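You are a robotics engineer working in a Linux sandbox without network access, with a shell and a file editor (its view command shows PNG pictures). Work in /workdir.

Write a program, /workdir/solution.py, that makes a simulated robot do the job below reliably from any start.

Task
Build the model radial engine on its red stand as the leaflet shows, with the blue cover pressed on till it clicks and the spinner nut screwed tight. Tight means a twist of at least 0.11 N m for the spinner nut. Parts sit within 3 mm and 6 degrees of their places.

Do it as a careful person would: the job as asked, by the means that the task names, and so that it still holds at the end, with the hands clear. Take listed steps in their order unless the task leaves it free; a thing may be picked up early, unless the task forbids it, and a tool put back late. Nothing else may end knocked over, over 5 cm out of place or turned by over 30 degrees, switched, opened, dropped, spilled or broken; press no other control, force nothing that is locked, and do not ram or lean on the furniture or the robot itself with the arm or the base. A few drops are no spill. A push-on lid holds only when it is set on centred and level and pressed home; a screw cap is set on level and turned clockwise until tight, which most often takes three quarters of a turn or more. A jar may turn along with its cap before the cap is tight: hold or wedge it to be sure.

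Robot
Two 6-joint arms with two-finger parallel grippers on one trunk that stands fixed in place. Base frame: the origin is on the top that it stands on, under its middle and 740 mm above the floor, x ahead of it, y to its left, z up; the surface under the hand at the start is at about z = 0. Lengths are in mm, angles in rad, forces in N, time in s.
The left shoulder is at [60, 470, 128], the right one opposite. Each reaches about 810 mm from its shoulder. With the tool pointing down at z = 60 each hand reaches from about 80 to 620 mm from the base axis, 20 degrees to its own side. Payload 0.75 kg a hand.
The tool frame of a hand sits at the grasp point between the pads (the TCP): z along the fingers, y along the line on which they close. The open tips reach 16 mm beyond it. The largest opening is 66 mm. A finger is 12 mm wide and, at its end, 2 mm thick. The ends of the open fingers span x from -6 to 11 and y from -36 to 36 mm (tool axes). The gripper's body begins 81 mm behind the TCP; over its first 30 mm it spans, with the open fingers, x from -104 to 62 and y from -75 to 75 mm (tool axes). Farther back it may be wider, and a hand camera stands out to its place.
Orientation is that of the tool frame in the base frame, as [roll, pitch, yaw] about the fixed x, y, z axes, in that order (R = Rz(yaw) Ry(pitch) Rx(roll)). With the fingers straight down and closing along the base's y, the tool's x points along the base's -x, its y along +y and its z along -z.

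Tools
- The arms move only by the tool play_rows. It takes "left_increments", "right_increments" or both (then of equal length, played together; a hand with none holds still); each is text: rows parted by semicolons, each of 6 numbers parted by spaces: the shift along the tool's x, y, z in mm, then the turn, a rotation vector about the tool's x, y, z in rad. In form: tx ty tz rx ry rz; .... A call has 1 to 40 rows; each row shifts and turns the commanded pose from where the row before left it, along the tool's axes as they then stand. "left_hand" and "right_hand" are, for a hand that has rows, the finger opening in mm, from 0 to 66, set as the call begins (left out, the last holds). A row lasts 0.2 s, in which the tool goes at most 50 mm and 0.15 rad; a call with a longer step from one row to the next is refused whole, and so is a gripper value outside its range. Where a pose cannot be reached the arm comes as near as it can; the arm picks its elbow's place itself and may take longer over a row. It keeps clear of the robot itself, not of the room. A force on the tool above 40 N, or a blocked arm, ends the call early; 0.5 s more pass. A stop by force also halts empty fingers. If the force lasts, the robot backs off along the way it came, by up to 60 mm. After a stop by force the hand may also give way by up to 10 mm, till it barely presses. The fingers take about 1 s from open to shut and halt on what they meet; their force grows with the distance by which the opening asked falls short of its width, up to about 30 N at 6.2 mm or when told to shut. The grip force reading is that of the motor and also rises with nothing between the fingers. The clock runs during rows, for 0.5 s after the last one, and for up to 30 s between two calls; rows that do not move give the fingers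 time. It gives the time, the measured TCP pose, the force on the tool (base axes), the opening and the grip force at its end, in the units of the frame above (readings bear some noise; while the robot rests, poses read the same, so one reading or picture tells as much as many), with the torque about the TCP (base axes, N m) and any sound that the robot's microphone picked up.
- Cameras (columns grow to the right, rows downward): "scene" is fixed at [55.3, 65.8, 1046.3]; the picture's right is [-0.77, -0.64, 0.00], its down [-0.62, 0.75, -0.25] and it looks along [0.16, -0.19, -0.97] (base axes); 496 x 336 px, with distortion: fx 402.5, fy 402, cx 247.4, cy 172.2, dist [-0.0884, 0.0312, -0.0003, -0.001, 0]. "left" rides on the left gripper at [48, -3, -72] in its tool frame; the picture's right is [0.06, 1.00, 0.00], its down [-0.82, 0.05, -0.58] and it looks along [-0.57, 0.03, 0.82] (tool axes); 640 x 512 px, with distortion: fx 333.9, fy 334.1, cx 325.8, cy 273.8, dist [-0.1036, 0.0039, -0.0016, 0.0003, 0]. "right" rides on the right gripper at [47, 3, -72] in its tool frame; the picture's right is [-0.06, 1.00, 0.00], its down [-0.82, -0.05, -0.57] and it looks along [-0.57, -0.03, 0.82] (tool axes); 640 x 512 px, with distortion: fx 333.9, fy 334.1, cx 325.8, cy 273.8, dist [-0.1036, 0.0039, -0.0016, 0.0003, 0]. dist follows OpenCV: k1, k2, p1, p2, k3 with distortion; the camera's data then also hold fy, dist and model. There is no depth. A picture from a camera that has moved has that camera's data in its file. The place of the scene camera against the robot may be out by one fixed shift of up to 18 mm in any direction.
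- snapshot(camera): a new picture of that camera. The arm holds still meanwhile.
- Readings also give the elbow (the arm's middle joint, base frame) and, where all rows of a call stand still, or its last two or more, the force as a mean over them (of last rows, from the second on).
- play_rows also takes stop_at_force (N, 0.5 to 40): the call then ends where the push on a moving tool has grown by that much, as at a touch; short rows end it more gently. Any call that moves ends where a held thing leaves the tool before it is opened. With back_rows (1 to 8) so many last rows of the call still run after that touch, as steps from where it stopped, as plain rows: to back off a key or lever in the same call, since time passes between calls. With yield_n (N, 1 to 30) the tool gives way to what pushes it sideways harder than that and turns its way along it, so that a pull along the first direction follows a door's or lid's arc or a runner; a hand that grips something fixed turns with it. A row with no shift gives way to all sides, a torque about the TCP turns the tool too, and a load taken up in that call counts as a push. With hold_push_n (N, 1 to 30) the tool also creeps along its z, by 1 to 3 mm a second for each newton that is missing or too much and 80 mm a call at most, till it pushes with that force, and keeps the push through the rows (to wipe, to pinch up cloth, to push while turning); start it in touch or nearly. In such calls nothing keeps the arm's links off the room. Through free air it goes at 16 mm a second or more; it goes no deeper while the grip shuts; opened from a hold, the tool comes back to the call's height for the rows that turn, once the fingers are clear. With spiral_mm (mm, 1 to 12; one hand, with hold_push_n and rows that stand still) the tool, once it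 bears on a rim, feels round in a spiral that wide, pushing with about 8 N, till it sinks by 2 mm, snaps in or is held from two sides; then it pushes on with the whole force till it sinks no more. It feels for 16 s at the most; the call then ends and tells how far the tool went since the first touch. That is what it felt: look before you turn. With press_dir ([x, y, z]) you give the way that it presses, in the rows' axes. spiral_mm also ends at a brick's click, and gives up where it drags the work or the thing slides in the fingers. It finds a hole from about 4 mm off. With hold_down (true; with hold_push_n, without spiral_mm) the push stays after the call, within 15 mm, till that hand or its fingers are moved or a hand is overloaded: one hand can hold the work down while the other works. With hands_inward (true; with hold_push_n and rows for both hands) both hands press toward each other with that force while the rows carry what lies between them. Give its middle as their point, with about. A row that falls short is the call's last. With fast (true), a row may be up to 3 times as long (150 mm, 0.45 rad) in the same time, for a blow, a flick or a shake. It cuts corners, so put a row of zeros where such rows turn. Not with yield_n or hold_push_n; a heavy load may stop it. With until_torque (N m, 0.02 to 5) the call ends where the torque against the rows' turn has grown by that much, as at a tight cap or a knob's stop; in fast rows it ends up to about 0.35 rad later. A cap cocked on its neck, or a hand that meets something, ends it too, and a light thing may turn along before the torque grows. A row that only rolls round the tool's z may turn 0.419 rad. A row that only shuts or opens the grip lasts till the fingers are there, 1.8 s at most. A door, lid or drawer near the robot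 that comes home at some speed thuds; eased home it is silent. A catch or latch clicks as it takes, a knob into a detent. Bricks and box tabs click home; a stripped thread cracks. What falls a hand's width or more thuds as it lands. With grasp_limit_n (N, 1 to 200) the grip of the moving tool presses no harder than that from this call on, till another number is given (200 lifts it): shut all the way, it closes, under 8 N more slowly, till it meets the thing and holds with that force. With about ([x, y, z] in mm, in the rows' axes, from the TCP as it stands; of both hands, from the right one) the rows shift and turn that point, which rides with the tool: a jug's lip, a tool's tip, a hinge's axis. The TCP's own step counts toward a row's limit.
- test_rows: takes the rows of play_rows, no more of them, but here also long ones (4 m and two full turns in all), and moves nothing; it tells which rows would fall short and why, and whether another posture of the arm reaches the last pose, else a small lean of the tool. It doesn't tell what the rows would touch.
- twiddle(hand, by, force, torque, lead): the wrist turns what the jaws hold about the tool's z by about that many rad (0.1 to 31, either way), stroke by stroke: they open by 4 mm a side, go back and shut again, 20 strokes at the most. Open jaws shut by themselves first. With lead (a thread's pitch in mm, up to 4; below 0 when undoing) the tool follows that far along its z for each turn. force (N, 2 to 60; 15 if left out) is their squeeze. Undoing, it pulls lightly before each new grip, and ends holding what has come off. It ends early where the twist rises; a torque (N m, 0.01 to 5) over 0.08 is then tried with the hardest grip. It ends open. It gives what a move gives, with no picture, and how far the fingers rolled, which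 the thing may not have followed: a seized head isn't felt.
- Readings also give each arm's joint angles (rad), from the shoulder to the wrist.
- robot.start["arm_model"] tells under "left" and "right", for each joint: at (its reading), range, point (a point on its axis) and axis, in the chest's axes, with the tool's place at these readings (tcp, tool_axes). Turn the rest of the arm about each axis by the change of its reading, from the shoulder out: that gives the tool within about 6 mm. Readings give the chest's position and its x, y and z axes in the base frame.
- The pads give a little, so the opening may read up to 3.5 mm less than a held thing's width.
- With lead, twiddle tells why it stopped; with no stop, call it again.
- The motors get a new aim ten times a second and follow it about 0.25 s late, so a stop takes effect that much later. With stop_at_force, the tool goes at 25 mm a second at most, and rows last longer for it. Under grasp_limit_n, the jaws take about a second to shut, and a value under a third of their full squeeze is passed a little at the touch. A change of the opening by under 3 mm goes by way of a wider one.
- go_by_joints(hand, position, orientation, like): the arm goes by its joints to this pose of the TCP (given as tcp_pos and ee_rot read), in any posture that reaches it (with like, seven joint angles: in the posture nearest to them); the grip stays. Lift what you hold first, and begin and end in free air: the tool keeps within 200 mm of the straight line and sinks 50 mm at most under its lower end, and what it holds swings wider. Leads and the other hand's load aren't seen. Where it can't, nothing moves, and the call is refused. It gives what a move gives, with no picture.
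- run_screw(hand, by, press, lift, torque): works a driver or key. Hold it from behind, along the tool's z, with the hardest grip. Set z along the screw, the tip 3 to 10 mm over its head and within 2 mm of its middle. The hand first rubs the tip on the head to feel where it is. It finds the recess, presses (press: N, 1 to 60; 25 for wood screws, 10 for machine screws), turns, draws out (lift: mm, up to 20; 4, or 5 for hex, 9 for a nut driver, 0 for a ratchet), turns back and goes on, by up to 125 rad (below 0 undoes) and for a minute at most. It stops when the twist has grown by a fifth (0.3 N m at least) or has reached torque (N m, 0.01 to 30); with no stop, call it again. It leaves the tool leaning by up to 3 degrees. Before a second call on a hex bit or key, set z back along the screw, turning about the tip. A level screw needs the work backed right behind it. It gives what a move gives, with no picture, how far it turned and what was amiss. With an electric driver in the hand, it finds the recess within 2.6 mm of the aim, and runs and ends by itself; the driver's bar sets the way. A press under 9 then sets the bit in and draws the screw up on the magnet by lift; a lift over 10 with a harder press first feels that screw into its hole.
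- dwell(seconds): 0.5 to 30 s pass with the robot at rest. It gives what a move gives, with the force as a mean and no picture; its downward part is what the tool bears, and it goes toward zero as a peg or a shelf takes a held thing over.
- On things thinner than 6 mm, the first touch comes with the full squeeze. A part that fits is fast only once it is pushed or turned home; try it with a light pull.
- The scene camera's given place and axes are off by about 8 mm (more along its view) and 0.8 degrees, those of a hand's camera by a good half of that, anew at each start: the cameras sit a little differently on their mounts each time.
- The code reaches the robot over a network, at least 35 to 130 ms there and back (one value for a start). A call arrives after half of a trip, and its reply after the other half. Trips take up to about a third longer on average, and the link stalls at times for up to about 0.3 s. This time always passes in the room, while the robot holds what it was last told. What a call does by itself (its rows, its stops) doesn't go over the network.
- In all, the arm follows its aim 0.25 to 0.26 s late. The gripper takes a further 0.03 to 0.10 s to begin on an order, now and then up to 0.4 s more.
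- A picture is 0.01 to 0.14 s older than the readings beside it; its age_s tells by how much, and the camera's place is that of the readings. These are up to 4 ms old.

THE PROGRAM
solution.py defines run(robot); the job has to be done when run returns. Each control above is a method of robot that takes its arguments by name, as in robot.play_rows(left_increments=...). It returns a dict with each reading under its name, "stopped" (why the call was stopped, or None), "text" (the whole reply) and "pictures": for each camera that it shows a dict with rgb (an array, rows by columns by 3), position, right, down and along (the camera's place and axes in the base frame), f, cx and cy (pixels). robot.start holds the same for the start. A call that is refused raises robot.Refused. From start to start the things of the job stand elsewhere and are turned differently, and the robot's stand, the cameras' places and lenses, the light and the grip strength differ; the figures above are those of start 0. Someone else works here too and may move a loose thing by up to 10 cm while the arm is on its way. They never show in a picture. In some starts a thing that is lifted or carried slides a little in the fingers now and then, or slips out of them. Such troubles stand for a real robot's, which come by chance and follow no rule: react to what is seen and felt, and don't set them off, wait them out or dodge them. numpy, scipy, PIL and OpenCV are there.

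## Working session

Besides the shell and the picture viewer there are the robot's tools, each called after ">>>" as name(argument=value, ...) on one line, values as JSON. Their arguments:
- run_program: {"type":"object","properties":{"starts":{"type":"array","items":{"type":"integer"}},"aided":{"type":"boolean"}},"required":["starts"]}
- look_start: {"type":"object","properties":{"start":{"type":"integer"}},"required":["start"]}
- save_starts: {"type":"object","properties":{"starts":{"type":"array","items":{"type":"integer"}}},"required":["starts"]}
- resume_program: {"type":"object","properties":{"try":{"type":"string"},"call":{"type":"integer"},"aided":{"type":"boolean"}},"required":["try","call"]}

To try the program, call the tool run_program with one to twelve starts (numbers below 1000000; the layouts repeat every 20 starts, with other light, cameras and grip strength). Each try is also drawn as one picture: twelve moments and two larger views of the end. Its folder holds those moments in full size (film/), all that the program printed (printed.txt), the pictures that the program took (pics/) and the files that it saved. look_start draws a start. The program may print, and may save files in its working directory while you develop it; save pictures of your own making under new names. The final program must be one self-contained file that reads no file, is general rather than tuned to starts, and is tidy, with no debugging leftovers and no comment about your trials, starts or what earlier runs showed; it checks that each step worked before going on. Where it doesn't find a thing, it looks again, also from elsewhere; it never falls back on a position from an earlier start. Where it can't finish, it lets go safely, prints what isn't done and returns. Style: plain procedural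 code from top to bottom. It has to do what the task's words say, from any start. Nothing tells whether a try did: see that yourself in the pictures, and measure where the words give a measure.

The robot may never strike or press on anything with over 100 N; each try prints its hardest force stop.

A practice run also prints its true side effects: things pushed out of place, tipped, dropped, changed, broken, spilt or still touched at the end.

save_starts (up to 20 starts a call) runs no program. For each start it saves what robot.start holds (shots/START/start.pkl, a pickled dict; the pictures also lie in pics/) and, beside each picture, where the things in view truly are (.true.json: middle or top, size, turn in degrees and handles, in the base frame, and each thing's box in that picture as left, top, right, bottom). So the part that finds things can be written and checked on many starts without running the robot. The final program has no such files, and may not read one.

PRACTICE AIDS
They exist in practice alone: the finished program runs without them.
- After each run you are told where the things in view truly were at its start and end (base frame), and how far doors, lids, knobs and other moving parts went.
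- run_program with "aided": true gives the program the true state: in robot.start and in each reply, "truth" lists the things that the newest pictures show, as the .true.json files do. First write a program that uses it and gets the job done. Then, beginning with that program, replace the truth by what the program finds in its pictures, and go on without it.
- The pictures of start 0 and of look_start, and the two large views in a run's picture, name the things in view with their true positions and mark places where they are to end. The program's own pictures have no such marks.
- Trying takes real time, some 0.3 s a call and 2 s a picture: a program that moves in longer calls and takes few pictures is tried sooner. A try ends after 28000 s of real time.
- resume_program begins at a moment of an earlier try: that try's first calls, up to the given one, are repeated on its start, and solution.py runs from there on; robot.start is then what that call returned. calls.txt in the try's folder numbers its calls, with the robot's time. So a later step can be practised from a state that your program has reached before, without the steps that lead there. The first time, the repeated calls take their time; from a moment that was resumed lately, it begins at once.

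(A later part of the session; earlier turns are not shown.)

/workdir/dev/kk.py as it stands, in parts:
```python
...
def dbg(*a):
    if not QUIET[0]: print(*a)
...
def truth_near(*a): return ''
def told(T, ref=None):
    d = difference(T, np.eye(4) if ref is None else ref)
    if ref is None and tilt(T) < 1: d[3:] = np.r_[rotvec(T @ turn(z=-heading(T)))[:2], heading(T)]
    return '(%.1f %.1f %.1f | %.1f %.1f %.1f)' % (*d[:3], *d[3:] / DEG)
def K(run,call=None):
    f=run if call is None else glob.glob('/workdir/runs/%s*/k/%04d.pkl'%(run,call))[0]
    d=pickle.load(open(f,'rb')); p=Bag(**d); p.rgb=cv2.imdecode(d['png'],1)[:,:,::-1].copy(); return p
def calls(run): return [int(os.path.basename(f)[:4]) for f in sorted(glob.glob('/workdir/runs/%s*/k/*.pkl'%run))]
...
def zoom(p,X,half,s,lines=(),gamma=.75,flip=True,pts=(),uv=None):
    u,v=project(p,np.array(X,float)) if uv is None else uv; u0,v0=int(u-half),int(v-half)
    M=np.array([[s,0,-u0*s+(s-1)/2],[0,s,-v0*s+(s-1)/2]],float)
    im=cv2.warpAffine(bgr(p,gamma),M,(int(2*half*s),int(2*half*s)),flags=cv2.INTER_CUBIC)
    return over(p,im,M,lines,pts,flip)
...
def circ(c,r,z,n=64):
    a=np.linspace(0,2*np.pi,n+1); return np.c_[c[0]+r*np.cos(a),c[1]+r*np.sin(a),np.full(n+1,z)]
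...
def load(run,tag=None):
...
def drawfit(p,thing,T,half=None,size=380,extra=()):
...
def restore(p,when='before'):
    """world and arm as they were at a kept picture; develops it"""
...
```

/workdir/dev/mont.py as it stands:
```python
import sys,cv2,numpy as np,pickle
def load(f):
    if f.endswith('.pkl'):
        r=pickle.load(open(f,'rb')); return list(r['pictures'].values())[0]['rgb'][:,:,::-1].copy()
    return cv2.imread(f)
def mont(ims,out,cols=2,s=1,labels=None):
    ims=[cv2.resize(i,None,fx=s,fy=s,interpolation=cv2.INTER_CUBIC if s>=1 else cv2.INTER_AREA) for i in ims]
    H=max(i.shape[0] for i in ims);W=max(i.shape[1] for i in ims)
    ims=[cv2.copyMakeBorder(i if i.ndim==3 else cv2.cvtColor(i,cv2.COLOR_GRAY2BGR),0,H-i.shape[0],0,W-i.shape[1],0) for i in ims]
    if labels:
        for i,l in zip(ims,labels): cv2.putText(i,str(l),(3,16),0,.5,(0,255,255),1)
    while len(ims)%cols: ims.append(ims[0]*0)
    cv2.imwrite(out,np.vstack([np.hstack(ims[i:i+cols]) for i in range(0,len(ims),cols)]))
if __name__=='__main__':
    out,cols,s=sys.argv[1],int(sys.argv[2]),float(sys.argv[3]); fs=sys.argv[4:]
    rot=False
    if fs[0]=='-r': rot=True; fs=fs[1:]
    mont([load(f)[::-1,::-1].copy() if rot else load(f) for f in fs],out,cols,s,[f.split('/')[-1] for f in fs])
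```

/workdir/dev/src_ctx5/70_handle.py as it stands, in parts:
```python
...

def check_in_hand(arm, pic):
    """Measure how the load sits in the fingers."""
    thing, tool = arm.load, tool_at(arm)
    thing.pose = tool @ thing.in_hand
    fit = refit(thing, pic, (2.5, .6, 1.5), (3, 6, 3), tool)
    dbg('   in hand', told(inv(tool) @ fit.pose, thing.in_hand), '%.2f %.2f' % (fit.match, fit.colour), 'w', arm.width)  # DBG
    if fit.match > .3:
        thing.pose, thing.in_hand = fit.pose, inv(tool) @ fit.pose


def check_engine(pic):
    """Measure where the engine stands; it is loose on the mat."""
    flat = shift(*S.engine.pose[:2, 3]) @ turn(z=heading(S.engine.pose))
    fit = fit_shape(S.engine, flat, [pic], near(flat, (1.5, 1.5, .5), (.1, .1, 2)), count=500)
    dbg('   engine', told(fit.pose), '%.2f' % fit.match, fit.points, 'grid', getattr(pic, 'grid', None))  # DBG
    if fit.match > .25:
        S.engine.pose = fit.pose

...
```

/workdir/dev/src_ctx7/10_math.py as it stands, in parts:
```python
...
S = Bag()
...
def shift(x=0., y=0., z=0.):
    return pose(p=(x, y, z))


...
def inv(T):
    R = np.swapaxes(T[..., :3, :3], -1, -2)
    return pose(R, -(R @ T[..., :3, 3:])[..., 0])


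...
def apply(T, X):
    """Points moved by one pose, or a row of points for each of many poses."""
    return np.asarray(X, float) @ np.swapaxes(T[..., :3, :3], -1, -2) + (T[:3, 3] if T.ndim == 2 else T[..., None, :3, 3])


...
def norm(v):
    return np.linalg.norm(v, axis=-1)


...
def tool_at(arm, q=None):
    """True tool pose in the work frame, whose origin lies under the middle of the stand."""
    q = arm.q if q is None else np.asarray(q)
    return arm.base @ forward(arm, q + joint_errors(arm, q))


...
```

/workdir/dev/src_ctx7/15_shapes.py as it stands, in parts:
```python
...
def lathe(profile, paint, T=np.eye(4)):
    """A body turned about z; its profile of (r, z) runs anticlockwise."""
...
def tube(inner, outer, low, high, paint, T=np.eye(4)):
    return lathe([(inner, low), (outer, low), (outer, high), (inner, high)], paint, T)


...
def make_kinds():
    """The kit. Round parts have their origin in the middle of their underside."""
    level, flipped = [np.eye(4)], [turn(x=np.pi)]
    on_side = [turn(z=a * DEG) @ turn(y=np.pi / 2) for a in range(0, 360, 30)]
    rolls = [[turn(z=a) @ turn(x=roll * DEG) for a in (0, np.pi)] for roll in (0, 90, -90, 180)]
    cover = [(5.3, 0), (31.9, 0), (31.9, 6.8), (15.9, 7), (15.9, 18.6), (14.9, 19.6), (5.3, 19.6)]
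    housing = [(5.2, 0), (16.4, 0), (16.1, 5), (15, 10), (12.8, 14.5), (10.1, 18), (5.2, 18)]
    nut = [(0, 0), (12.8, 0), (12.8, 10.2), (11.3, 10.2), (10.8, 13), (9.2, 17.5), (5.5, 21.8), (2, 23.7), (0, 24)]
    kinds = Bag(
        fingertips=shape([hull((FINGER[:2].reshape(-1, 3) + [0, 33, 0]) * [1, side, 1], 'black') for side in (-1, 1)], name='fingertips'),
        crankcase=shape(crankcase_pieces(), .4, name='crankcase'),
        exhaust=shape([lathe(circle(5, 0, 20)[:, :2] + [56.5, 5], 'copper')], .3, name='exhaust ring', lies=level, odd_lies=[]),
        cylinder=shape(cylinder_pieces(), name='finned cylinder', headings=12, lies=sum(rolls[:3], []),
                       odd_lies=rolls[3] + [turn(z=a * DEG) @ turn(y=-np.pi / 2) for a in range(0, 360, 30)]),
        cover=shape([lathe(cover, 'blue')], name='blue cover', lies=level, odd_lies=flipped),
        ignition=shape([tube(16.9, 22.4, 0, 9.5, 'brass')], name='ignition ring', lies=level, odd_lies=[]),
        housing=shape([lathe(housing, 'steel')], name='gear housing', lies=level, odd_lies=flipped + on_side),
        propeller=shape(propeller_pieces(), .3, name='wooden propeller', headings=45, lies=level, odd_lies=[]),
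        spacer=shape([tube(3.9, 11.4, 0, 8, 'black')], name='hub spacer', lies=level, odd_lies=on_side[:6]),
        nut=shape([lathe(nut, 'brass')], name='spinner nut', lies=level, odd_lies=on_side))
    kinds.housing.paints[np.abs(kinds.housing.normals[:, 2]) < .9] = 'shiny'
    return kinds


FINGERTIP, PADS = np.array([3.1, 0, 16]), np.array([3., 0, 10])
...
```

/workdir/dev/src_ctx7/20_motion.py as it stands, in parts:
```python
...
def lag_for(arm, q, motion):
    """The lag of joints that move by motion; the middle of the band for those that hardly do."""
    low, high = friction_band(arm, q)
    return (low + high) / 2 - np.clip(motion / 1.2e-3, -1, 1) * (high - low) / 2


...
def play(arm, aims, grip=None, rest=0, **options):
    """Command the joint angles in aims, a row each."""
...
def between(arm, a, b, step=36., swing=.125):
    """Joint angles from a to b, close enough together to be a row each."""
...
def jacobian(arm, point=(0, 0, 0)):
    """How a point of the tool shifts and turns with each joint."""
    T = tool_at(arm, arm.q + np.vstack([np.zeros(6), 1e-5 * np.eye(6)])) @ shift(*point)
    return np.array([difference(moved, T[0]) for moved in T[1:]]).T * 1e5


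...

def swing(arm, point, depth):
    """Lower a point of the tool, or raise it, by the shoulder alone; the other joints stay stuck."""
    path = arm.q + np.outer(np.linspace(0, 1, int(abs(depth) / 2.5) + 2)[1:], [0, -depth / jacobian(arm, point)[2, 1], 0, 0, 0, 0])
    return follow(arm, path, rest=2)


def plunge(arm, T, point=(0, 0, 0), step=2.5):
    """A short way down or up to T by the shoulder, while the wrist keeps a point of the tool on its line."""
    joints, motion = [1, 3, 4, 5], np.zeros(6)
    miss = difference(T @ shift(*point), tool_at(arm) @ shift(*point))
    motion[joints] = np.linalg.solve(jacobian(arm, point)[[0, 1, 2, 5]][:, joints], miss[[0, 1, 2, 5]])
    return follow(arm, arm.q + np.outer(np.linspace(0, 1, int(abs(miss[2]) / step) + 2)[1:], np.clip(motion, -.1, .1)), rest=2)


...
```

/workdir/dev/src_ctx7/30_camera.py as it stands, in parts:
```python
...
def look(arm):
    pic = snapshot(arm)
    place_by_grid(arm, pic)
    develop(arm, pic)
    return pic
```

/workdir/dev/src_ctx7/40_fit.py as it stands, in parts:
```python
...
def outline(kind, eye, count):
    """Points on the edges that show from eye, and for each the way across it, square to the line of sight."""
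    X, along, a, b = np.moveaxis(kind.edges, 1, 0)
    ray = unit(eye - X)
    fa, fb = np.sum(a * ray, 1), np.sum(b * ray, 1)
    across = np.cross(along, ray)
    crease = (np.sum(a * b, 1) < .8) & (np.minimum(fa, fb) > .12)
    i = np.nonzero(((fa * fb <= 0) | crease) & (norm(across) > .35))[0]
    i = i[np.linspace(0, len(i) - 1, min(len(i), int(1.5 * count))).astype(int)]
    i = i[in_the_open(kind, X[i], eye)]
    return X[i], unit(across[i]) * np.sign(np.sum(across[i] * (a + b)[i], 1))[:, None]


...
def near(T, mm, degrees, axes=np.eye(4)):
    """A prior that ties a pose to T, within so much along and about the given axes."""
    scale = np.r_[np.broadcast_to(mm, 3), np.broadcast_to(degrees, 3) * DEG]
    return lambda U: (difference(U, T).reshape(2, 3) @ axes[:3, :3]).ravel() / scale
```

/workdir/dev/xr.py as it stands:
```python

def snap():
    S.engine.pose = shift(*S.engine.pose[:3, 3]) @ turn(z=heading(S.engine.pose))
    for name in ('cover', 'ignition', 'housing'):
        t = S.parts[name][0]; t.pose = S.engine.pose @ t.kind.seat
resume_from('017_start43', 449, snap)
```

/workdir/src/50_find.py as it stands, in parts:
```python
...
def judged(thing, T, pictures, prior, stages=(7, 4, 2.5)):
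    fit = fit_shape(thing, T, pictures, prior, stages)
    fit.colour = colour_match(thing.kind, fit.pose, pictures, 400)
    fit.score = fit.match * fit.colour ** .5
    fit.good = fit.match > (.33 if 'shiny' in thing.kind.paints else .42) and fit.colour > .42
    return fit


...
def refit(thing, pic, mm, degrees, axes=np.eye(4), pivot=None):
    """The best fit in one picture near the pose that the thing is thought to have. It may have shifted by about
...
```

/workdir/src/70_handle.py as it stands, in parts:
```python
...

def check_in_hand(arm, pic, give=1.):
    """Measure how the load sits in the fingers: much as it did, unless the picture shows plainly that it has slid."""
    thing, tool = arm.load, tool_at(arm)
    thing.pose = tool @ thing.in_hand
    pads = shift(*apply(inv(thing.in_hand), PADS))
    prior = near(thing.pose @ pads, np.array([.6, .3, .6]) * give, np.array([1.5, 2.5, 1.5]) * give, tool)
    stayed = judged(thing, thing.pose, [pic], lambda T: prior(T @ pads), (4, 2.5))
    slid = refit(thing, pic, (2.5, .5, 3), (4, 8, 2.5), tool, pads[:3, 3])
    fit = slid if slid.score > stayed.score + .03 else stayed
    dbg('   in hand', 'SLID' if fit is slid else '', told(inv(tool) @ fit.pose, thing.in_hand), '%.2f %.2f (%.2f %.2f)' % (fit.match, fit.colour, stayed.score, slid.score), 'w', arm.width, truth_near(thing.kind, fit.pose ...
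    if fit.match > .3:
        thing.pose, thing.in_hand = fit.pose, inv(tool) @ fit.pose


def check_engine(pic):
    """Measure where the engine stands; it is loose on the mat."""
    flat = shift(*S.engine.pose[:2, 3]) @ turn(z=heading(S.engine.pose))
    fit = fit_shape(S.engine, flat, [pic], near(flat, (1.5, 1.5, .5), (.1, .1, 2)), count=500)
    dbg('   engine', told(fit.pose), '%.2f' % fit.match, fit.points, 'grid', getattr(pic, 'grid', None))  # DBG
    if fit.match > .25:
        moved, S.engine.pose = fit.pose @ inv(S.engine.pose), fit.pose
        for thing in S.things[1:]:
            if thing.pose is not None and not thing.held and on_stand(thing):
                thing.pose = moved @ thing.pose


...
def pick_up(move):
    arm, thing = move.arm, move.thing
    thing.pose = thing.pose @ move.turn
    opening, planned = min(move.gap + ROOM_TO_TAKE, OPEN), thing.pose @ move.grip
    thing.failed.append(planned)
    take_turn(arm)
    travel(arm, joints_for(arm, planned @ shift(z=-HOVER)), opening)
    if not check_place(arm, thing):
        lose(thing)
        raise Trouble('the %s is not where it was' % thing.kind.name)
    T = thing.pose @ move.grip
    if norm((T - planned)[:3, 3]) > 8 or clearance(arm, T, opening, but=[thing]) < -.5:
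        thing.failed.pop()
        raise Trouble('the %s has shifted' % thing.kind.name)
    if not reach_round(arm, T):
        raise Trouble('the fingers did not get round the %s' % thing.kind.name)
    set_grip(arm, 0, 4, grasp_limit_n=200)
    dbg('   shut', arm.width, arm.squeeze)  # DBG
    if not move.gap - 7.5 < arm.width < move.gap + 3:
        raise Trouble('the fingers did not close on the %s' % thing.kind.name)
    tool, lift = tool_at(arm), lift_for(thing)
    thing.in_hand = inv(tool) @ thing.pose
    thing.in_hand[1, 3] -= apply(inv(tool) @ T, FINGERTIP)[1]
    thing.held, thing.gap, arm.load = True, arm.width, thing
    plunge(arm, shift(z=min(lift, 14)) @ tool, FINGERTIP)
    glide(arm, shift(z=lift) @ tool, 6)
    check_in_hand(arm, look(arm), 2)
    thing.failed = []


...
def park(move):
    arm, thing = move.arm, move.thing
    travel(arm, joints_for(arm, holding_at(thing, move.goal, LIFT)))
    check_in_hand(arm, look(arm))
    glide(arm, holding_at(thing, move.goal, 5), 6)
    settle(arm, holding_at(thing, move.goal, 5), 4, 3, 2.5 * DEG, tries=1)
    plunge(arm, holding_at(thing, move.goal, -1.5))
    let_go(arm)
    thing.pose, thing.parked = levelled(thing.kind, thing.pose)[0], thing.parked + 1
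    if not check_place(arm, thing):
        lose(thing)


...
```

View /workdir/v/a.png

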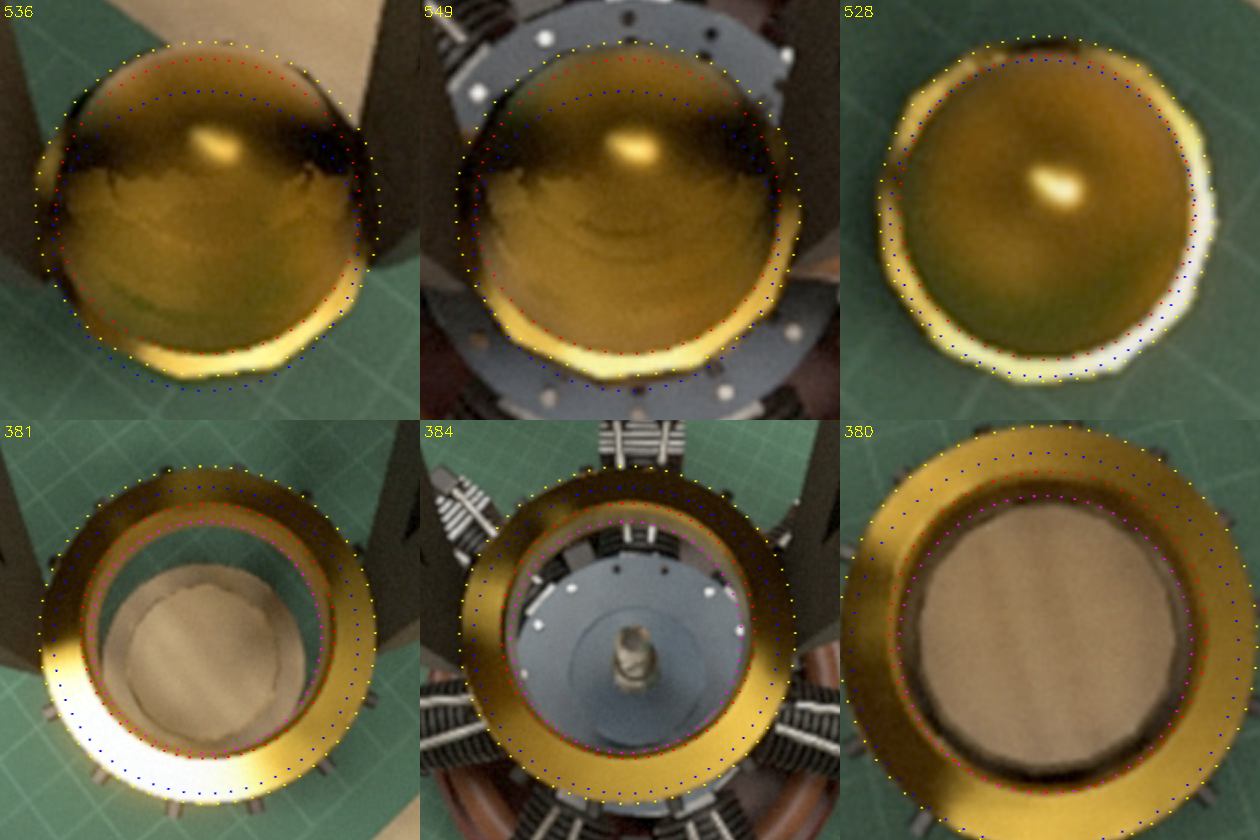

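```bash
cd /workdir/src; cat > /tmp/sub.py <<'E'
def sub(f,a,b,n=1):
    f='/workdir/src/'+f
    s=open(f).read(); assert s.count(a)>=1,(f,a); open(f,'w').write(s.replace(a,b) if n==0 else s.replace(a,b,n))
def cut(f,a,b,new):
    """replace from the start of a up to (not including) b"""
    f='/workdir/src/'+f
    s=open(f).read(); i=s.index(a); j=s.index(b,i+1) if b else len(s); open(f,'w').write(s[:i]+new+s[j:])
E
python3 - <<'E'
exec(open('/tmp/sub.py').read())
sub('40_fit.py','''    crease = (np.sum(a * b, 1) < .8) & (np.minimum(fa, fb) > .12)
    i = np.nonzero(((fa * fb <= 0) | crease) & (norm(across) > .35))[0]
''','''    sharp = np.sum(a * b, 1) < .8
    shows = (fa * fb <= 0) | (sharp & (np.minimum(fa, fb) > .12))
    if kind.paints[0] == 'brass':  # seen at a slant, polished walls mirror what is behind them
        shows = np.where(sharp, np.maximum(fa, fb) > .35, shows)
    i = np.nonzero(shows & (norm(across) > .35))[0]
''')
cut('70_handle.py','def check_in_hand','def check_engine','''def check_in_hand(arm, pic):
    """Measure how the load sits in the fingers: much as it was gripped, unless the picture shows plainly that it has slid."""
    thing, tool = arm.load, tool_at(arm)
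    thing.pose, squat = tool @ thing.gripped, thing.kind.radius < 36 and len(thing.kind.turns) > 1
    pads = shift(*apply(inv(thing.gripped), PADS))
    prior = near(thing.pose @ pads, (1, .5, 1), (1.5, .6, 1) if squat else (3, 4, 3), tool)
    stayed = judged(thing, tool @ thing.in_hand, [pic], lambda T: prior(T @ pads), (4, 2.5))
    slid = refit(thing, pic, (2.5, .5, 3), (2, 4, 1) if squat else (4, 8, 2.5), tool, pads[:3, 3])
    fit = slid if slid.score > stayed.score + .035 else stayed
    dbg('   in hand', 'SLID' if fit is slid else '', told(inv(tool) @ fit.pose, thing.gripped), '%.2f %.2f (%.2f %.2f)' % (fit.match, fit.colour, stayed.score, slid.score), 'w', arm.width, truth_near(thing.kind, fit.pose))  # DBG
    if fit.match > .3:
        thing.in_hand = inv(tool) @ fit.pose
        thing.gripped = thing.in_hand if fit is slid else thing.gripped
    thing.pose = tool @ thing.in_hand


''')
sub('70_handle.py',"    thing.held, thing.gap, arm.load = True, arm.width, thing\n","    thing.gripped, thing.held, thing.gap, arm.load = thing.in_hand, True, arm.width, thing\n")
sub('70_handle.py',"check_in_hand(arm, look(arm), 2)","check_in_hand(arm, look(arm))")
cut('20_motion.py','def swing','def plunge','''def swing(arm, point, depth):
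    """Lower a point of the tool, or raise it, by the shoulder alone; the other joints stay stuck."""
    motion = np.array([0, -depth / jacobian(arm, point)[2, 1], 0, 0, 0, 0])
    start = arm.q - lag_for(arm, arm.q, motion)
    start[1] = (max if depth > 0 else min)(start[1], arm.aim[1])
    return play(arm, between(arm, arm.aim, start + motion, 2.5), rest=2)


''')
E
cd ..; cat > /tmp/g.py <<'E'
exec(open('/workdir/dev/kk.py').read())
for run in ('017_start43','017_start48','017_start60','018'):
    H={}
    for c in calls(run):
        d=pickle.load(open(glob.glob('/workdir/runs/%s*/k/%04d.pkl'%(run,c))[0],'rb'))
        held=[i for i,t in enumerate(d['before']) if t['held']]
        if not held: H={}; continue
        if held[0]<9 and run!='017_start60': continue
        p=K(run,c); arm=restore(p,'before'); t=arm.load
        H.setdefault('n',0); H['n']+=1; H.setdefault('H',t.in_hand.copy()); H.setdefault('I',t.in_hand.copy())
        if H['n']>3 or abs(np.linalg.det(H['H'])-1)>1e-3: continue
        t.in_hand,t.gripped=H['I'],H['H']
        print(run[-2:],c,t.kind.name[-8:],end=''); check_in_hand(arm,p); H['I'],H['H']=t.in_hand,t.gripped
E
./py /tmp/g.py
```

```text
43 352 ue cover   in hand  (-0.3 0.1 -0.2 | 0.1 0.2 0.1) 0.55 0.90 (0.52 0.52) w 30.5 
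43 355 ue cover   in hand  (-0.2 0.1 -0.3 | -0.1 0.3 0.0) 0.57 0.60 (0.45 0.45) w 30.5 
43 362 ue cover   in hand  (-0.2 0.1 -0.4 | -0.1 0.3 -0.1) 0.57 0.61 (0.45 0.45) w 30.5 
43 388 ion ring   in hand  (-0.4 -0.1 -0.9 | -1.0 -0.3 -0.0) 0.55 0.96 (0.54 0.56) w 43.5 
43 391 ion ring   in hand SLID (0.2 -0.1 -1.9 | 0.4 3.6 -0.1) 0.62 0.90 (0.53 0.58) w 43.5 
43 394 ion ring   in hand SLID (-0.3 0.1 0.4 | -0.0 -3.8 -0.0) 0.65 0.85 (0.57 0.60) w 43.5 
43 427  housing   in hand  (-0.0 0.0 0.3 | 0.1 0.1 -0.0) 0.48 0.74 (0.41 0.41) w 30.8 
43 430  housing   in hand  (-0.1 0.0 -0.0 | 0.1 0.0 0.0) 0.47 0.78 (0.42 0.42) w 30.8 
43 436  housing   in hand  (-0.1 0.0 -0.1 | 0.1 -0.1 0.0) 0.52 0.76 (0.46 0.45) w 30.8 
43 460 ropeller   in hand SLID (-1.8 0.1 2.2 | 0.2 0.4 3.1) 0.50 0.78 (0.23 0.44) w 24.6 
43 464 ropeller   in hand  (0.1 0.0 0.0 | 0.3 -0.2 0.2) 0.55 0.66 (0.45 0.45) w 24.6 
43 471 ropeller   in hand  (0.6 -0.0 -0.4 | 0.3 1.9 0.3) 0.55 0.65 (0.44 0.44) w 24.6 
48 317 ue cover   in hand  (0.3 0.0 -0.8 | 0.4 0.2 -0.1) 0.62 0.90 (0.58 0.59) w 30.4 
48 320 ue cover   in hand  (0.4 0.0 -1.0 | 0.3 0.3 -0.0) 0.58 0.89 (0.55 0.55) w 30.4 
48 325 ue cover   in hand  (0.3 0.0 -1.0 | 0.4 0.2 -0.0) 0.62 0.90 (0.59 0.59) w 30.4 
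48 381 ion ring   in hand  (0.1 -0.2 0.2 | 1.2 0.4 0.3) 0.64 0.80 (0.57 0.59) w 43.7 
48 384 ion ring   in hand  (0.0 0.0 -0.2 | -0.1 0.0 0.2) 0.57 0.87 (0.53 0.54) w 43.7 
48 387 ion ring   in hand  (0.0 -0.0 -0.5 | 0.4 -0.4 0.1) 0.62 0.92 (0.59 0.62) w 43.7 
48 421  housing   in hand  (-0.3 -0.1 0.2 | -0.1 -0.1 -0.1) 0.46 0.69 (0.39 0.39) w 30.6 
48 424  housing   in hand  (-0.1 -0.0 -0.3 | -0.2 -0.1 -0.1) 0.65 0.92 (0.63 0.63) w 30.6 
48 430  housing   in hand  (-0.1 -0.0 -0.3 | -0.3 -0.1 -0.1) 0.68 0.89 (0.64 0.64) w 30.6 
60 55 ust ring   in hand  (-0.5 0.3 0.1 | -0.4 0.0 -0.3) 0.76 0.91 (0.73 0.73) w 9.2 
60 58 ust ring   in hand  (-0.6 0.3 0.4 | -0.7 -0.0 -0.6) 0.73 0.88 (0.68 0.69) w 9.2 
60 61 ust ring   in hand  (-0.6 0.5 0.6 | -1.1 0.1 -0.5) 0.72 0.74 (0.62 0.62) w 9.2 
60 84 cylinder   in hand  (0.0 -0.1 -2.1 | 1.6 0.6 -0.1) 0.60 0.79 (0.53 0.53) w 22.1 
60 87 cylinder   in hand  (-0.4 -0.1 -1.5 | 0.3 0.1 -0.1) 0.53 0.89 (0.50 0.52) w 22.1 
60 93 cylinder   in hand  (0.3 -0.1 -2.1 | 0.2 1.2 -0.0) 0.57 0.89 (0.54 0.54) w 22.1 
60 130 cylinder   in hand  (0.1 0.3 0.2 | -0.9 0.4 -1.0) 0.54 0.83 (0.49 0.50) w 21.8 
60 133 cylinder   in hand  (-0.0 0.4 0.3 | -1.1 0.1 -0.8) 0.57 0.90 (0.54 0.54) w 21.8 
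60 140 cylinder   in hand  (0.1 0.2 0.2 | -0.6 0.6 -0.8) 0.59 0.91 (0.57 0.57) w 21.8 
60 166 cylinder   in hand  (-0.6 -0.3 0.0 | 2.0 -0.4 0.5) 0.58 0.80 (0.52 0.53) w 22.1 
60 169 cylinder   in hand  (0.2 -0.2 -0.5 | 1.3 1.5 0.5) 0.60 0.91 (0.57 0.55) w 22.1 
60 180 cylinder   in hand  (-0.2 -0.2 -0.1 | 1.4 0.6 0.5) 0.61 0.92 (0.59 0.59) w 22.1 
60 200 cylinder   in hand SLID (0.2 -0.1 -0.6 | -2.9 0.1 -0.1) 0.58 0.83 (0.42 0.53) w 22.1 
60 203 cylinder   in hand  (0.1 0.0 -0.0 | -0.3 1.1 -0.0) 0.54 0.83 (0.49 0.49) w 22.1 
60 210 cylinder   in hand  (0.1 0.0 0.1 | -0.2 0.7 -0.2) 0.52 0.84 (0.47 0.48) w 22.1 
60 226 cylinder   in hand  (-0.2 0.1 -0.3 | 0.4 0.1 -0.3) 0.59 0.76 (0.52 0.52) w 22.1 
60 229 cylinder   in hand  (-0.5 0.1 0.1 | -0.9 -0.1 -0.5) 0.59 0.80 (0.52 0.52) w 22.1 
60 247 cylinder   in hand  (0.2 -0.1 -0.6 | -0.4 0.2 -0.2) 0.57 0.81 (0.51 0.51) w 22.1 
60 250 cylinder   in hand  (-0.1 -0.3 -0.3 | 1.5 -0.4 0.5) 0.56 0.85 (0.51 0.51) w 22.1 
60 255 cylinder   in hand  (0.3 -0.3 -0.6 | 1.5 0.4 0.5) 0.58 0.84 (0.53 0.52) w 22.1 
60 272 cylinder   in hand  (0.4 -0.1 0.0 | 0.1 0.3 -0.4) 0.59 0.86 (0.54 0.55) w 22.1 
60 275 cylinder   in hand  (0.4 0.0 -0.0 | -0.1 0.4 -0.2) 0.59 0.86 (0.55 0.56) w 22.1 
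60 293 cylinder   in hand  (-0.1 0.3 0.0 | -1.5 0.4 -1.3) 0.56 0.87 (0.53 0.53) w 22.1 
60 297 cylinder   in hand  (-0.1 0.1 0.0 | -0.3 0.2 -1.0) 0.56 0.79 (0.50 0.51) w 22.1 
60 312 cylinder   in hand  (0.5 0.3 -0.7 | -1.1 1.7 -1.1) 0.59 0.80 (0.53 0.54) w 22.1 
60 337 cylinder   in hand  (-0.2 -0.1 0.3 | -1.9 2.1 -1.2) 0.60 0.85 (0.56 0.54) w 56.1 
60 341 cylinder   in hand  (0.1 0.1 -0.4 | -3.1 2.6 -2.7) 0.62 0.69 (0.52 0.52) w 56.1 
60 360 cylinder   in hand  (-1.0 -0.2 -0.5 | 2.0 -0.3 0.3) 0.58 0.80 (0.52 0.51) w 22.1 
60 363 cylinder   in hand  (-0.8 -0.2 -0.7 | 1.0 0.2 -0.0) 0.56 0.84 (0.51 0.52) w 22.1 
60 376 cylinder   in hand  (-0.4 -0.1 -1.0 | 1.5 1.0 0.4) 0.57 0.86 (0.53 0.52) w 22.1 
60 392 ue cover   in hand  (0.5 0.0 -0.8 | -0.2 0.3 0.0) 0.55 0.81 (0.49 0.50) w 30.7 
60 395 ue cover   in hand  (0.5 0.0 -0.7 | -0.0 0.4 -0.2) 0.64 0.91 (0.61 0.61) w 30.7 
60 400 ue cover   in hand  (0.5 -0.0 -0.7 | 0.0 0.3 -0.1) 0.62 0.90 (0.59 0.59) w 30.7 
18 460 ropeller   in hand  (-0.4 -0.1 0.4 | 1.0 0.3 -0.0) 0.48 0.77 (0.42 0.42) w 24.3 
18 464 ropeller   in hand  (-0.6 -0.1 0.6 | 1.0 0.1 0.1) 0.56 0.68 (0.46 0.47) w 24.3 
18 471 ropeller   in hand  (-0.7 -0.2 0.8 | 0.9 -0.0 0.2) 0.59 0.68 (0.49 0.49) w 24.3 
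18 489 b spacer   in hand SLID (0.3 0.1 -0.0 | 0.4 3.9 0.1) 0.58 0.93 (0.46 0.56) w 21.6 
18 492 b spacer   in hand  (-0.1 0.1 -0.1 | -1.1 -0.2 -0.0) 0.67 0.85 (0.61 0.63) w 21.6 
18 499 b spacer   in hand  (-0.0 0.1 -0.1 | -0.7 -0.2 -0.0) 0.63 0.88 (0.60 0.60) w 21.6 
18 536 nner nut   in hand SLID (1.2 0.2 -0.3 | 0.3 4.8 -0.1) 0.54 0.88 (0.47 0.51) w 24.8 
18 539 nner nut   in hand  (0.1 -0.1 -0.3 | 0.4 -0.2 -0.1) 0.55 0.87 (0.51 0.53) w 24.8 
18 549 nner nut   in hand  (0.1 -0.1 -0.6 | 0.5 -0.3 0.1) 0.60 0.85 (0.55 0.56) w 24.8 
```

```bash
cd /workdir; cat > /tmp/g.py <<'E'
exec(open('/workdir/dev/kk.py').read())
ims=[];labs=[]
def rings(T,L): return [(apply(T,circ((0,0),r,z)),col) for r,z,col in L]
def z(p,T,L,half,s,c=(0,0,6)): return zoom(p,apply(T,c),half,s,pts=rings(T,L),gamma=.55)
p=K('018',489); arm=restore(p,'before'); t=S.parts['spacer'][0]; H=t.in_hand.copy()
N=[(11.4,0,(255,0,0)),(11.4,8,(0,255,255)),(3.9,8,(0,0,255)),(3.9,0,(255,0,255))]
for c in (489,492):
    p=K('018',c); arm=restore(p,'before'); T=tool_at(arm)@H
    ims.append(z(p,T,N,60,3.5)); labs.append(c)
p=K('018',482); arm=restore(p,'after'); ims.append(z(p,t.pose,N,42,5)); labs.append(482)
p=K('018',536); arm=restore(p,'before'); t=S.parts['nut'][0]; H=t.in_hand.copy()
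for c in (536,539,549):
    p=K('018',c); arm=restore(p,'before'); T=tool_at(arm)@H; t.pose=T
    ims.append(drawfit(p,t,T,half=70,size=420)); labs.append(c)
mont(ims,'/workdir/v/a.png',3,1,labs)
E
./py /tmp/g.py
```

```text
(no output)
```

View /workdir/v/a.png

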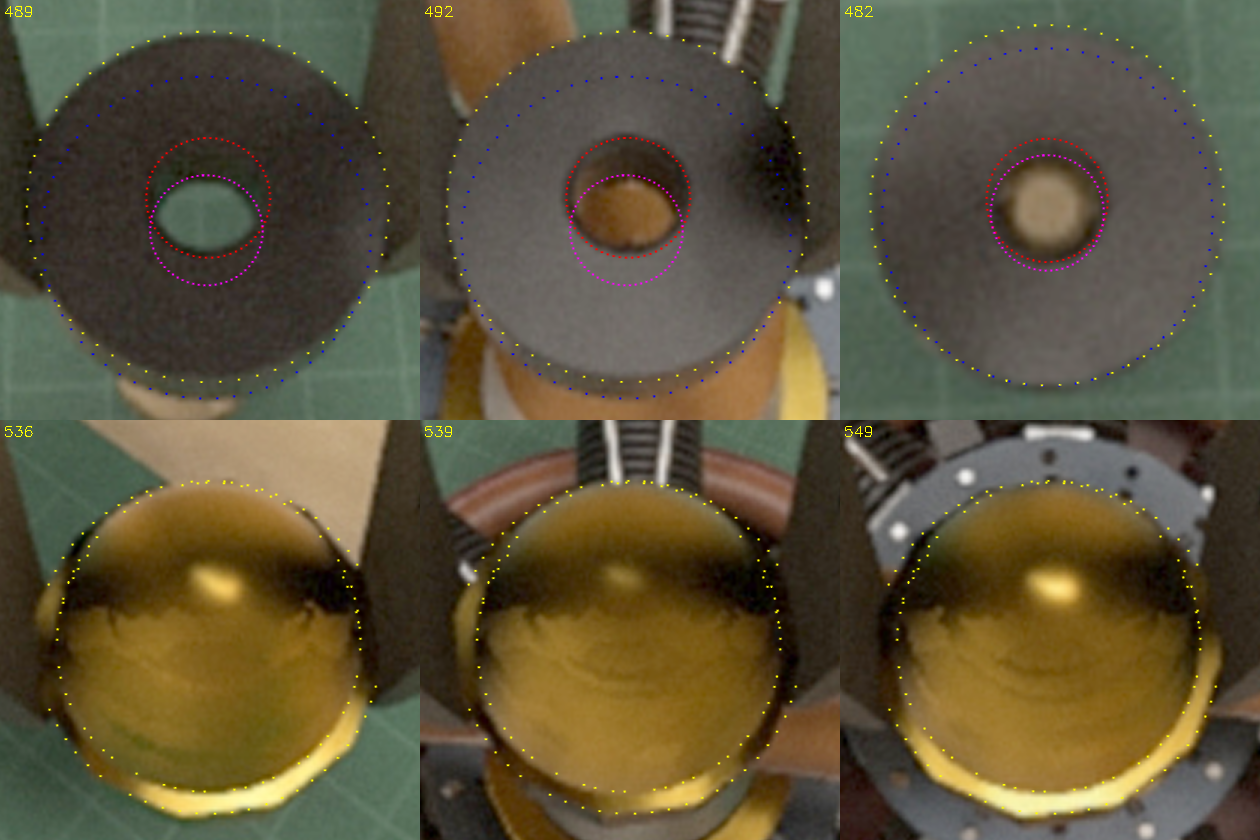

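```bash
cd /workdir/src; python3 - <<'E'
exec(open('/tmp/sub.py').read())
sub('15_shapes.py',"tube(3.9, 11.4, 0, 8, 'black')","lathe([(3.6, 0), (11.4, 0), (11.15, 8), (3.6, 8)], 'black')")
cut('70_handle.py','def check_in_hand','def check_engine','''def check_in_hand(arm, pic):
    """Measure how the load sits in the fingers: much as it was gripped, unless the picture shows plainly that it has slid.
    Small round parts show their tilt poorly."""
    thing, tool = arm.load, tool_at(arm)
    thing.pose, squat = tool @ thing.gripped, thing.kind.radius < 36 and len(thing.kind.turns) > 1
    pads, sway = shift(*apply(inv(thing.gripped), PADS)), (1.5, .6, 1) if squat else (3, 4, 3)
    prior = near(thing.pose @ pads, (1, .5, 1), sway, tool)
    fits = [judged(thing, tool @ thing.in_hand, [pic], lambda T: prior(T @ pads), (4, 2.5))]
    fits += [refit(thing, pic, (2.5, .5, 3), degrees, tool, pads[:3, 3]) for degrees in [sway] * int(squat) + [(4, 8, 2.5)]]
    best = np.argmax([fit.score - doubt for fit, doubt in zip(fits, (0, .035, .12))])
    dbg('   in hand', 'SLID' * best, told(inv(tool) @ fits[best].pose, thing.gripped), '%.2f %.2f' % (fits[best].match, fits[best].colour), np.array([f.score for f in fits]), 'w', arm.width, truth_near(thing.kind, fits[best].pose))  # DBG
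    if fits[best].match > .3:
        thing.in_hand = inv(tool) @ fits[best].pose
        thing.gripped = thing.in_hand if best else thing.gripped
    thing.pose = tool @ thing.in_hand


''')
E
cd ..; cat > /tmp/g.py <<'E'
exec(open('/workdir/dev/kk.py').read())
for run in ('017_start43','017_start48','018'):
    H={}
    for c in calls(run):
        d=pickle.load(open(glob.glob('/workdir/runs/%s*/k/%04d.pkl'%(run,c))[0],'rb'))
        held=[i for i,t in enumerate(d['before']) if t['held']]
        if not held: H={}; continue
        if held[0] not in (10,13,14): continue
        p=K(run,c); arm=restore(p,'before'); t=arm.load
        H.setdefault('n',0); H['n']+=1; H.setdefault('H',t.in_hand.copy()); H.setdefault('I',t.in_hand.copy())
        if H['n']>3 or abs(np.linalg.det(H['H'])-1)>1e-3: continue
        t.in_hand,t.gripped=H['I'],H['H']
        print(run[-2:],c,t.kind.name[-8:],end=''); check_in_hand(arm,p); H['I'],H['H']=t.in_hand,t.gripped
E
./py /tmp/g.py; cp runs/017_start43/st/views.pkl runs/018_start43/st/ 2>/dev/null; echo "resume_from('018_start43', 524)" > dev/xr.py; ./build.sh ../dev/xr.py; tail -2 runs/018_start43/calls.txt; head -2 runs/018_start43/calls.txt
```

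```text
43 388 ion ring   in hand  (-0.4 -0.1 -0.9 | -1.0 -0.3 -0.0) 0.55 0.96 [0.54 0.55 0.56] w 43.5 
43 391 ion ring   in hand  (-0.3 -0.1 -1.3 | -0.7 1.2 -0.3) 0.56 0.89 [0.53 0.54 0.58] w 43.5 
43 394 ion ring   in hand  (-0.1 0.0 -1.5 | 0.4 -0.2 -0.0) 0.65 0.86 [0.61 0.61 0.61] w 43.5 
48 381 ion ring   in hand  (0.1 -0.2 0.2 | 1.2 0.4 0.3) 0.64 0.80 [0.57 0.57 0.6 ] w 43.7 
48 384 ion ring   in hand  (0.0 0.0 -0.2 | -0.1 0.0 0.2) 0.57 0.87 [0.53 0.54 0.54] w 43.7 
48 387 ion ring   in hand  (0.0 -0.0 -0.5 | 0.4 -0.4 0.1) 0.62 0.92 [0.59 0.6  0.62] w 43.7 
18 489 b spacer   in hand  (0.4 0.1 -0.8 | -0.3 0.6 -0.0) 0.60 0.94 [0.58 0.58 0.6 ] w 21.6 
18 492 b spacer   in hand  (0.3 0.3 -1.0 | -0.7 0.6 -0.0) 0.59 0.84 [0.54 0.53 0.58] w 21.6 
18 499 b spacer   in hand  (0.3 0.2 -1.0 | -0.3 0.6 -0.1) 0.54 0.89 [0.51 0.51 0.54] w 21.6 
18 536 nner nut   in hand  (-0.0 0.1 0.5 | 0.5 -0.2 -0.0) 0.49 0.91 [0.47 0.48 0.53] w 24.8 
18 539 nner nut   in hand  (0.5 0.2 -0.6 | -0.2 0.5 -0.0) 0.52 0.90 [0.49 0.5  0.53] w 24.8 
18 549 nner nut   in hand  (0.3 0.2 -0.3 | -0.0 0.3 0.0) 0.60 0.91 [0.57 0.57 0.58] w 24.8 
2048 ../solution.py
571 869.1 s play_rows
572 870.1 s play_rows
1 4.2 s go_by_joints
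2 5.6 s go_by_joints
```

>>> resume_program(try="018_start43", call=524, aided=true)

```text
start 43: the program ran to its end; ended at 890 s after 64 calls; force stops 0; side effects: none; picture: runs/019_start43/film.png
truly, at the start (base frame, mm): exhaust ring middle [401.0, -196.0, 23.0], turned -90.0 degrees; finned cylinder middle [435.0, 140.0, 25.0], turned -15.0 degrees; finned cylinder middle [458.0, 333.0, 14.0], turned -87.0 degrees; finned cylinder middle [378.0, 246.0, 26.0], turned -134.0 degrees; finned cylinder middle [509.0, 267.0, 14.0], turned 12.0 degrees; finned cylinder middle [177.0, -31.0, 14.0], turned -100.0 degrees; finned cylinder middle [308.0, 168.0, 27.0], turned -35.0 degrees; finned cylinder middle [259.0, 310.0, 14.0], turned -123.0 degrees; ignition ring middle [289.0, -232.0, 23.0], turned -90.0 degrees; gear housing middle [161.0, -203.0, 9.0], turned 51.0 degrees; wooden propeller middle [188.0, 165.0, 13.0], turned -91.0 degrees; hub spacer middle [223.0, -128.0, 22.0], turned -90.0 degrees; blue cover middle [293.0, -136.0, 28.0], turned -90.0 degrees; spinner nut middle [223.0, -184.0, 30.0], turned -90.0 degrees; crankcase middle [373.0, 0.0, 73.0], turned -90.0 degrees; engine project board middle [335.0, 0.0, 13.0], turned -90.0 degrees
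truly, at the end (base frame, mm): exhaust ring middle [373.0, 0.0, 38.0], turned 31.0 degrees; finned cylinder middle [407.0, -42.0, 59.0], turned -51.0 degrees; finned cylinder middle [362.0, 52.0, 59.0], turned 103.0 degrees; finned cylinder middle [427.0, 0.0, 59.0], turned 0.0 degrees; finned cylinder middle [325.0, 23.0, 59.0], turned 154.0 degrees; finned cylinder middle [325.0, -23.0, 59.0], turned -154.0 degrees; finned cylinder middle [406.0, 42.0, 59.0], turned 51.0 degrees; finned cylinder middle [361.0, -52.0, 59.0], turned -103.0 degrees; ignition ring middle [373.0, 1.0, 78.0], turned 28.0 degrees; gear housing middle [373.0, 0.0, 96.0], turned 143.0 degrees; wooden propeller middle [373.0, 0.0, 113.0], turned 111.0 degrees; hub spacer middle [373.0, 0.0, 123.0], turned 90.0 degrees; blue cover middle [373.0, 0.0, 77.0], turned 28.0 degrees; spinner nut middle [373.0, 0.0, 144.0], turned -128.0 degrees; red tape gun middle [369.0, -556.0, 29.0], turned 10.0 degrees; address label middle [360.0, -740.0, 75.0], turned -90.0 degrees
Not done: the wrist was stopped while turning
```

```bash
cd /workdir; cut -c1-170 runs/019_start43/dbg.txt | grep -v "engine ("
```

```text
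[524    0] RESUMED nut 0
[524    0] STATE nut 0 cpu 3
[524    0] MOVE right spinner nut (-150.1 -184.2 17.9 | -0.0 0.0 -5.3) seat 0.1 grip (5.8 0.0 17.6 | 0.0 10.0 0.0)
[528  807]    place spinner nut (-150.1 -184.1 18.7 | 0.7 -0.5 -141.0) moved (0.1 0.1 0.9 | 0.7 -0.5 -0.7) 0.77 0.94 T:+0 +0 -1 z30 y-90 t0 E0 0 0
[530  811]    at grip [0.04 0.95 0.78]
[531  813]    shut 24.8 28.3
[535  817]    in hand  (0.2 0.1 0.4 | 0.5 0.2 -0.1) 0.52 0.90 [0.5  0.5  0.53] w 24.8 T:+0 -0 -0 z67 y-89 t1 E0 0 0
[538  824]    in hand  (0.3 0.2 -0.1 | -0.5 0.4 -0.2) 0.53 0.89 [0.5  0.5  0.52] w 24.8 T:-1 +0 -1 z156 y-98 t1 E0 0 0
[540  826]    lined up 1 [-0.01 -0.28]
[540  826]    over gate [-0.21 -0.27  4.61]
[541  828]    by arm [-0.12 -0.38  0.17]
[542  830]    by arm [-0.15 -0.34  0.13]
[544  831]    in hand  (0.1 0.0 -0.1 | 0.1 0.3 -0.1) 0.43 0.91 [0.41 0.41 0.46] w 24.6 T:-1 -0 -1 z145 y-98 t0 E0 0 0
[544  831]    gate 2 [-0.21 -0.35  0.2 ]
[545  832]    down [-0.25 -0.37  0.25]
[550  838]    ON spinner nut (0.5 0.2 1.0 | -0.3 -0.2 0.3) 0.63 0.89 T:-1 +0 -1 z145 y-98 t0 E0 0 0
[550  838] STATE tighten cpu 6
[553  845]    nut (0.2 -0.1 133.4 | 0.5 -0.1 0.1) 0.53 0.86 T:-0 +0 -2 z145 y-98 t0 E0 0 0
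[558  850]    lined up 1 [-0.33 -0.46]
[558  850]    centred [-0.46 -0.15 -0.97 -0.04  0.15  0.05]
[561  852]    nut (0.2 0.4 132.9 | 0.7 0.1 -0.1) 0.54 0.96 T:-0 -0 -1 z145 y-98 t0 E0 0 0
[571  862]    lined up 7 [-0.29  0.2 ]
[571  862]    centred [-0.02  0.41 -6.14 -0.32  0.15  0.22]
[579  876]    unsettled [ 0.42  0.44 -0.81 -0.28  0.51 -0.07]
[581  877]    lined up 2 [-0.25 -0.39]
[581  877]    centred [-0.56 -0.29  2.07  0.38 -0.44  0.05]
[583  881]    reply play_rows stopped in row 7 (right hand): the held thing left the tool; the commanded pose is now the measured one {'stopped in row 7 (right hand)': 't
[583  881] GIVEN UP the wrist was stopped while turning
[588  890] END cpu 6
```

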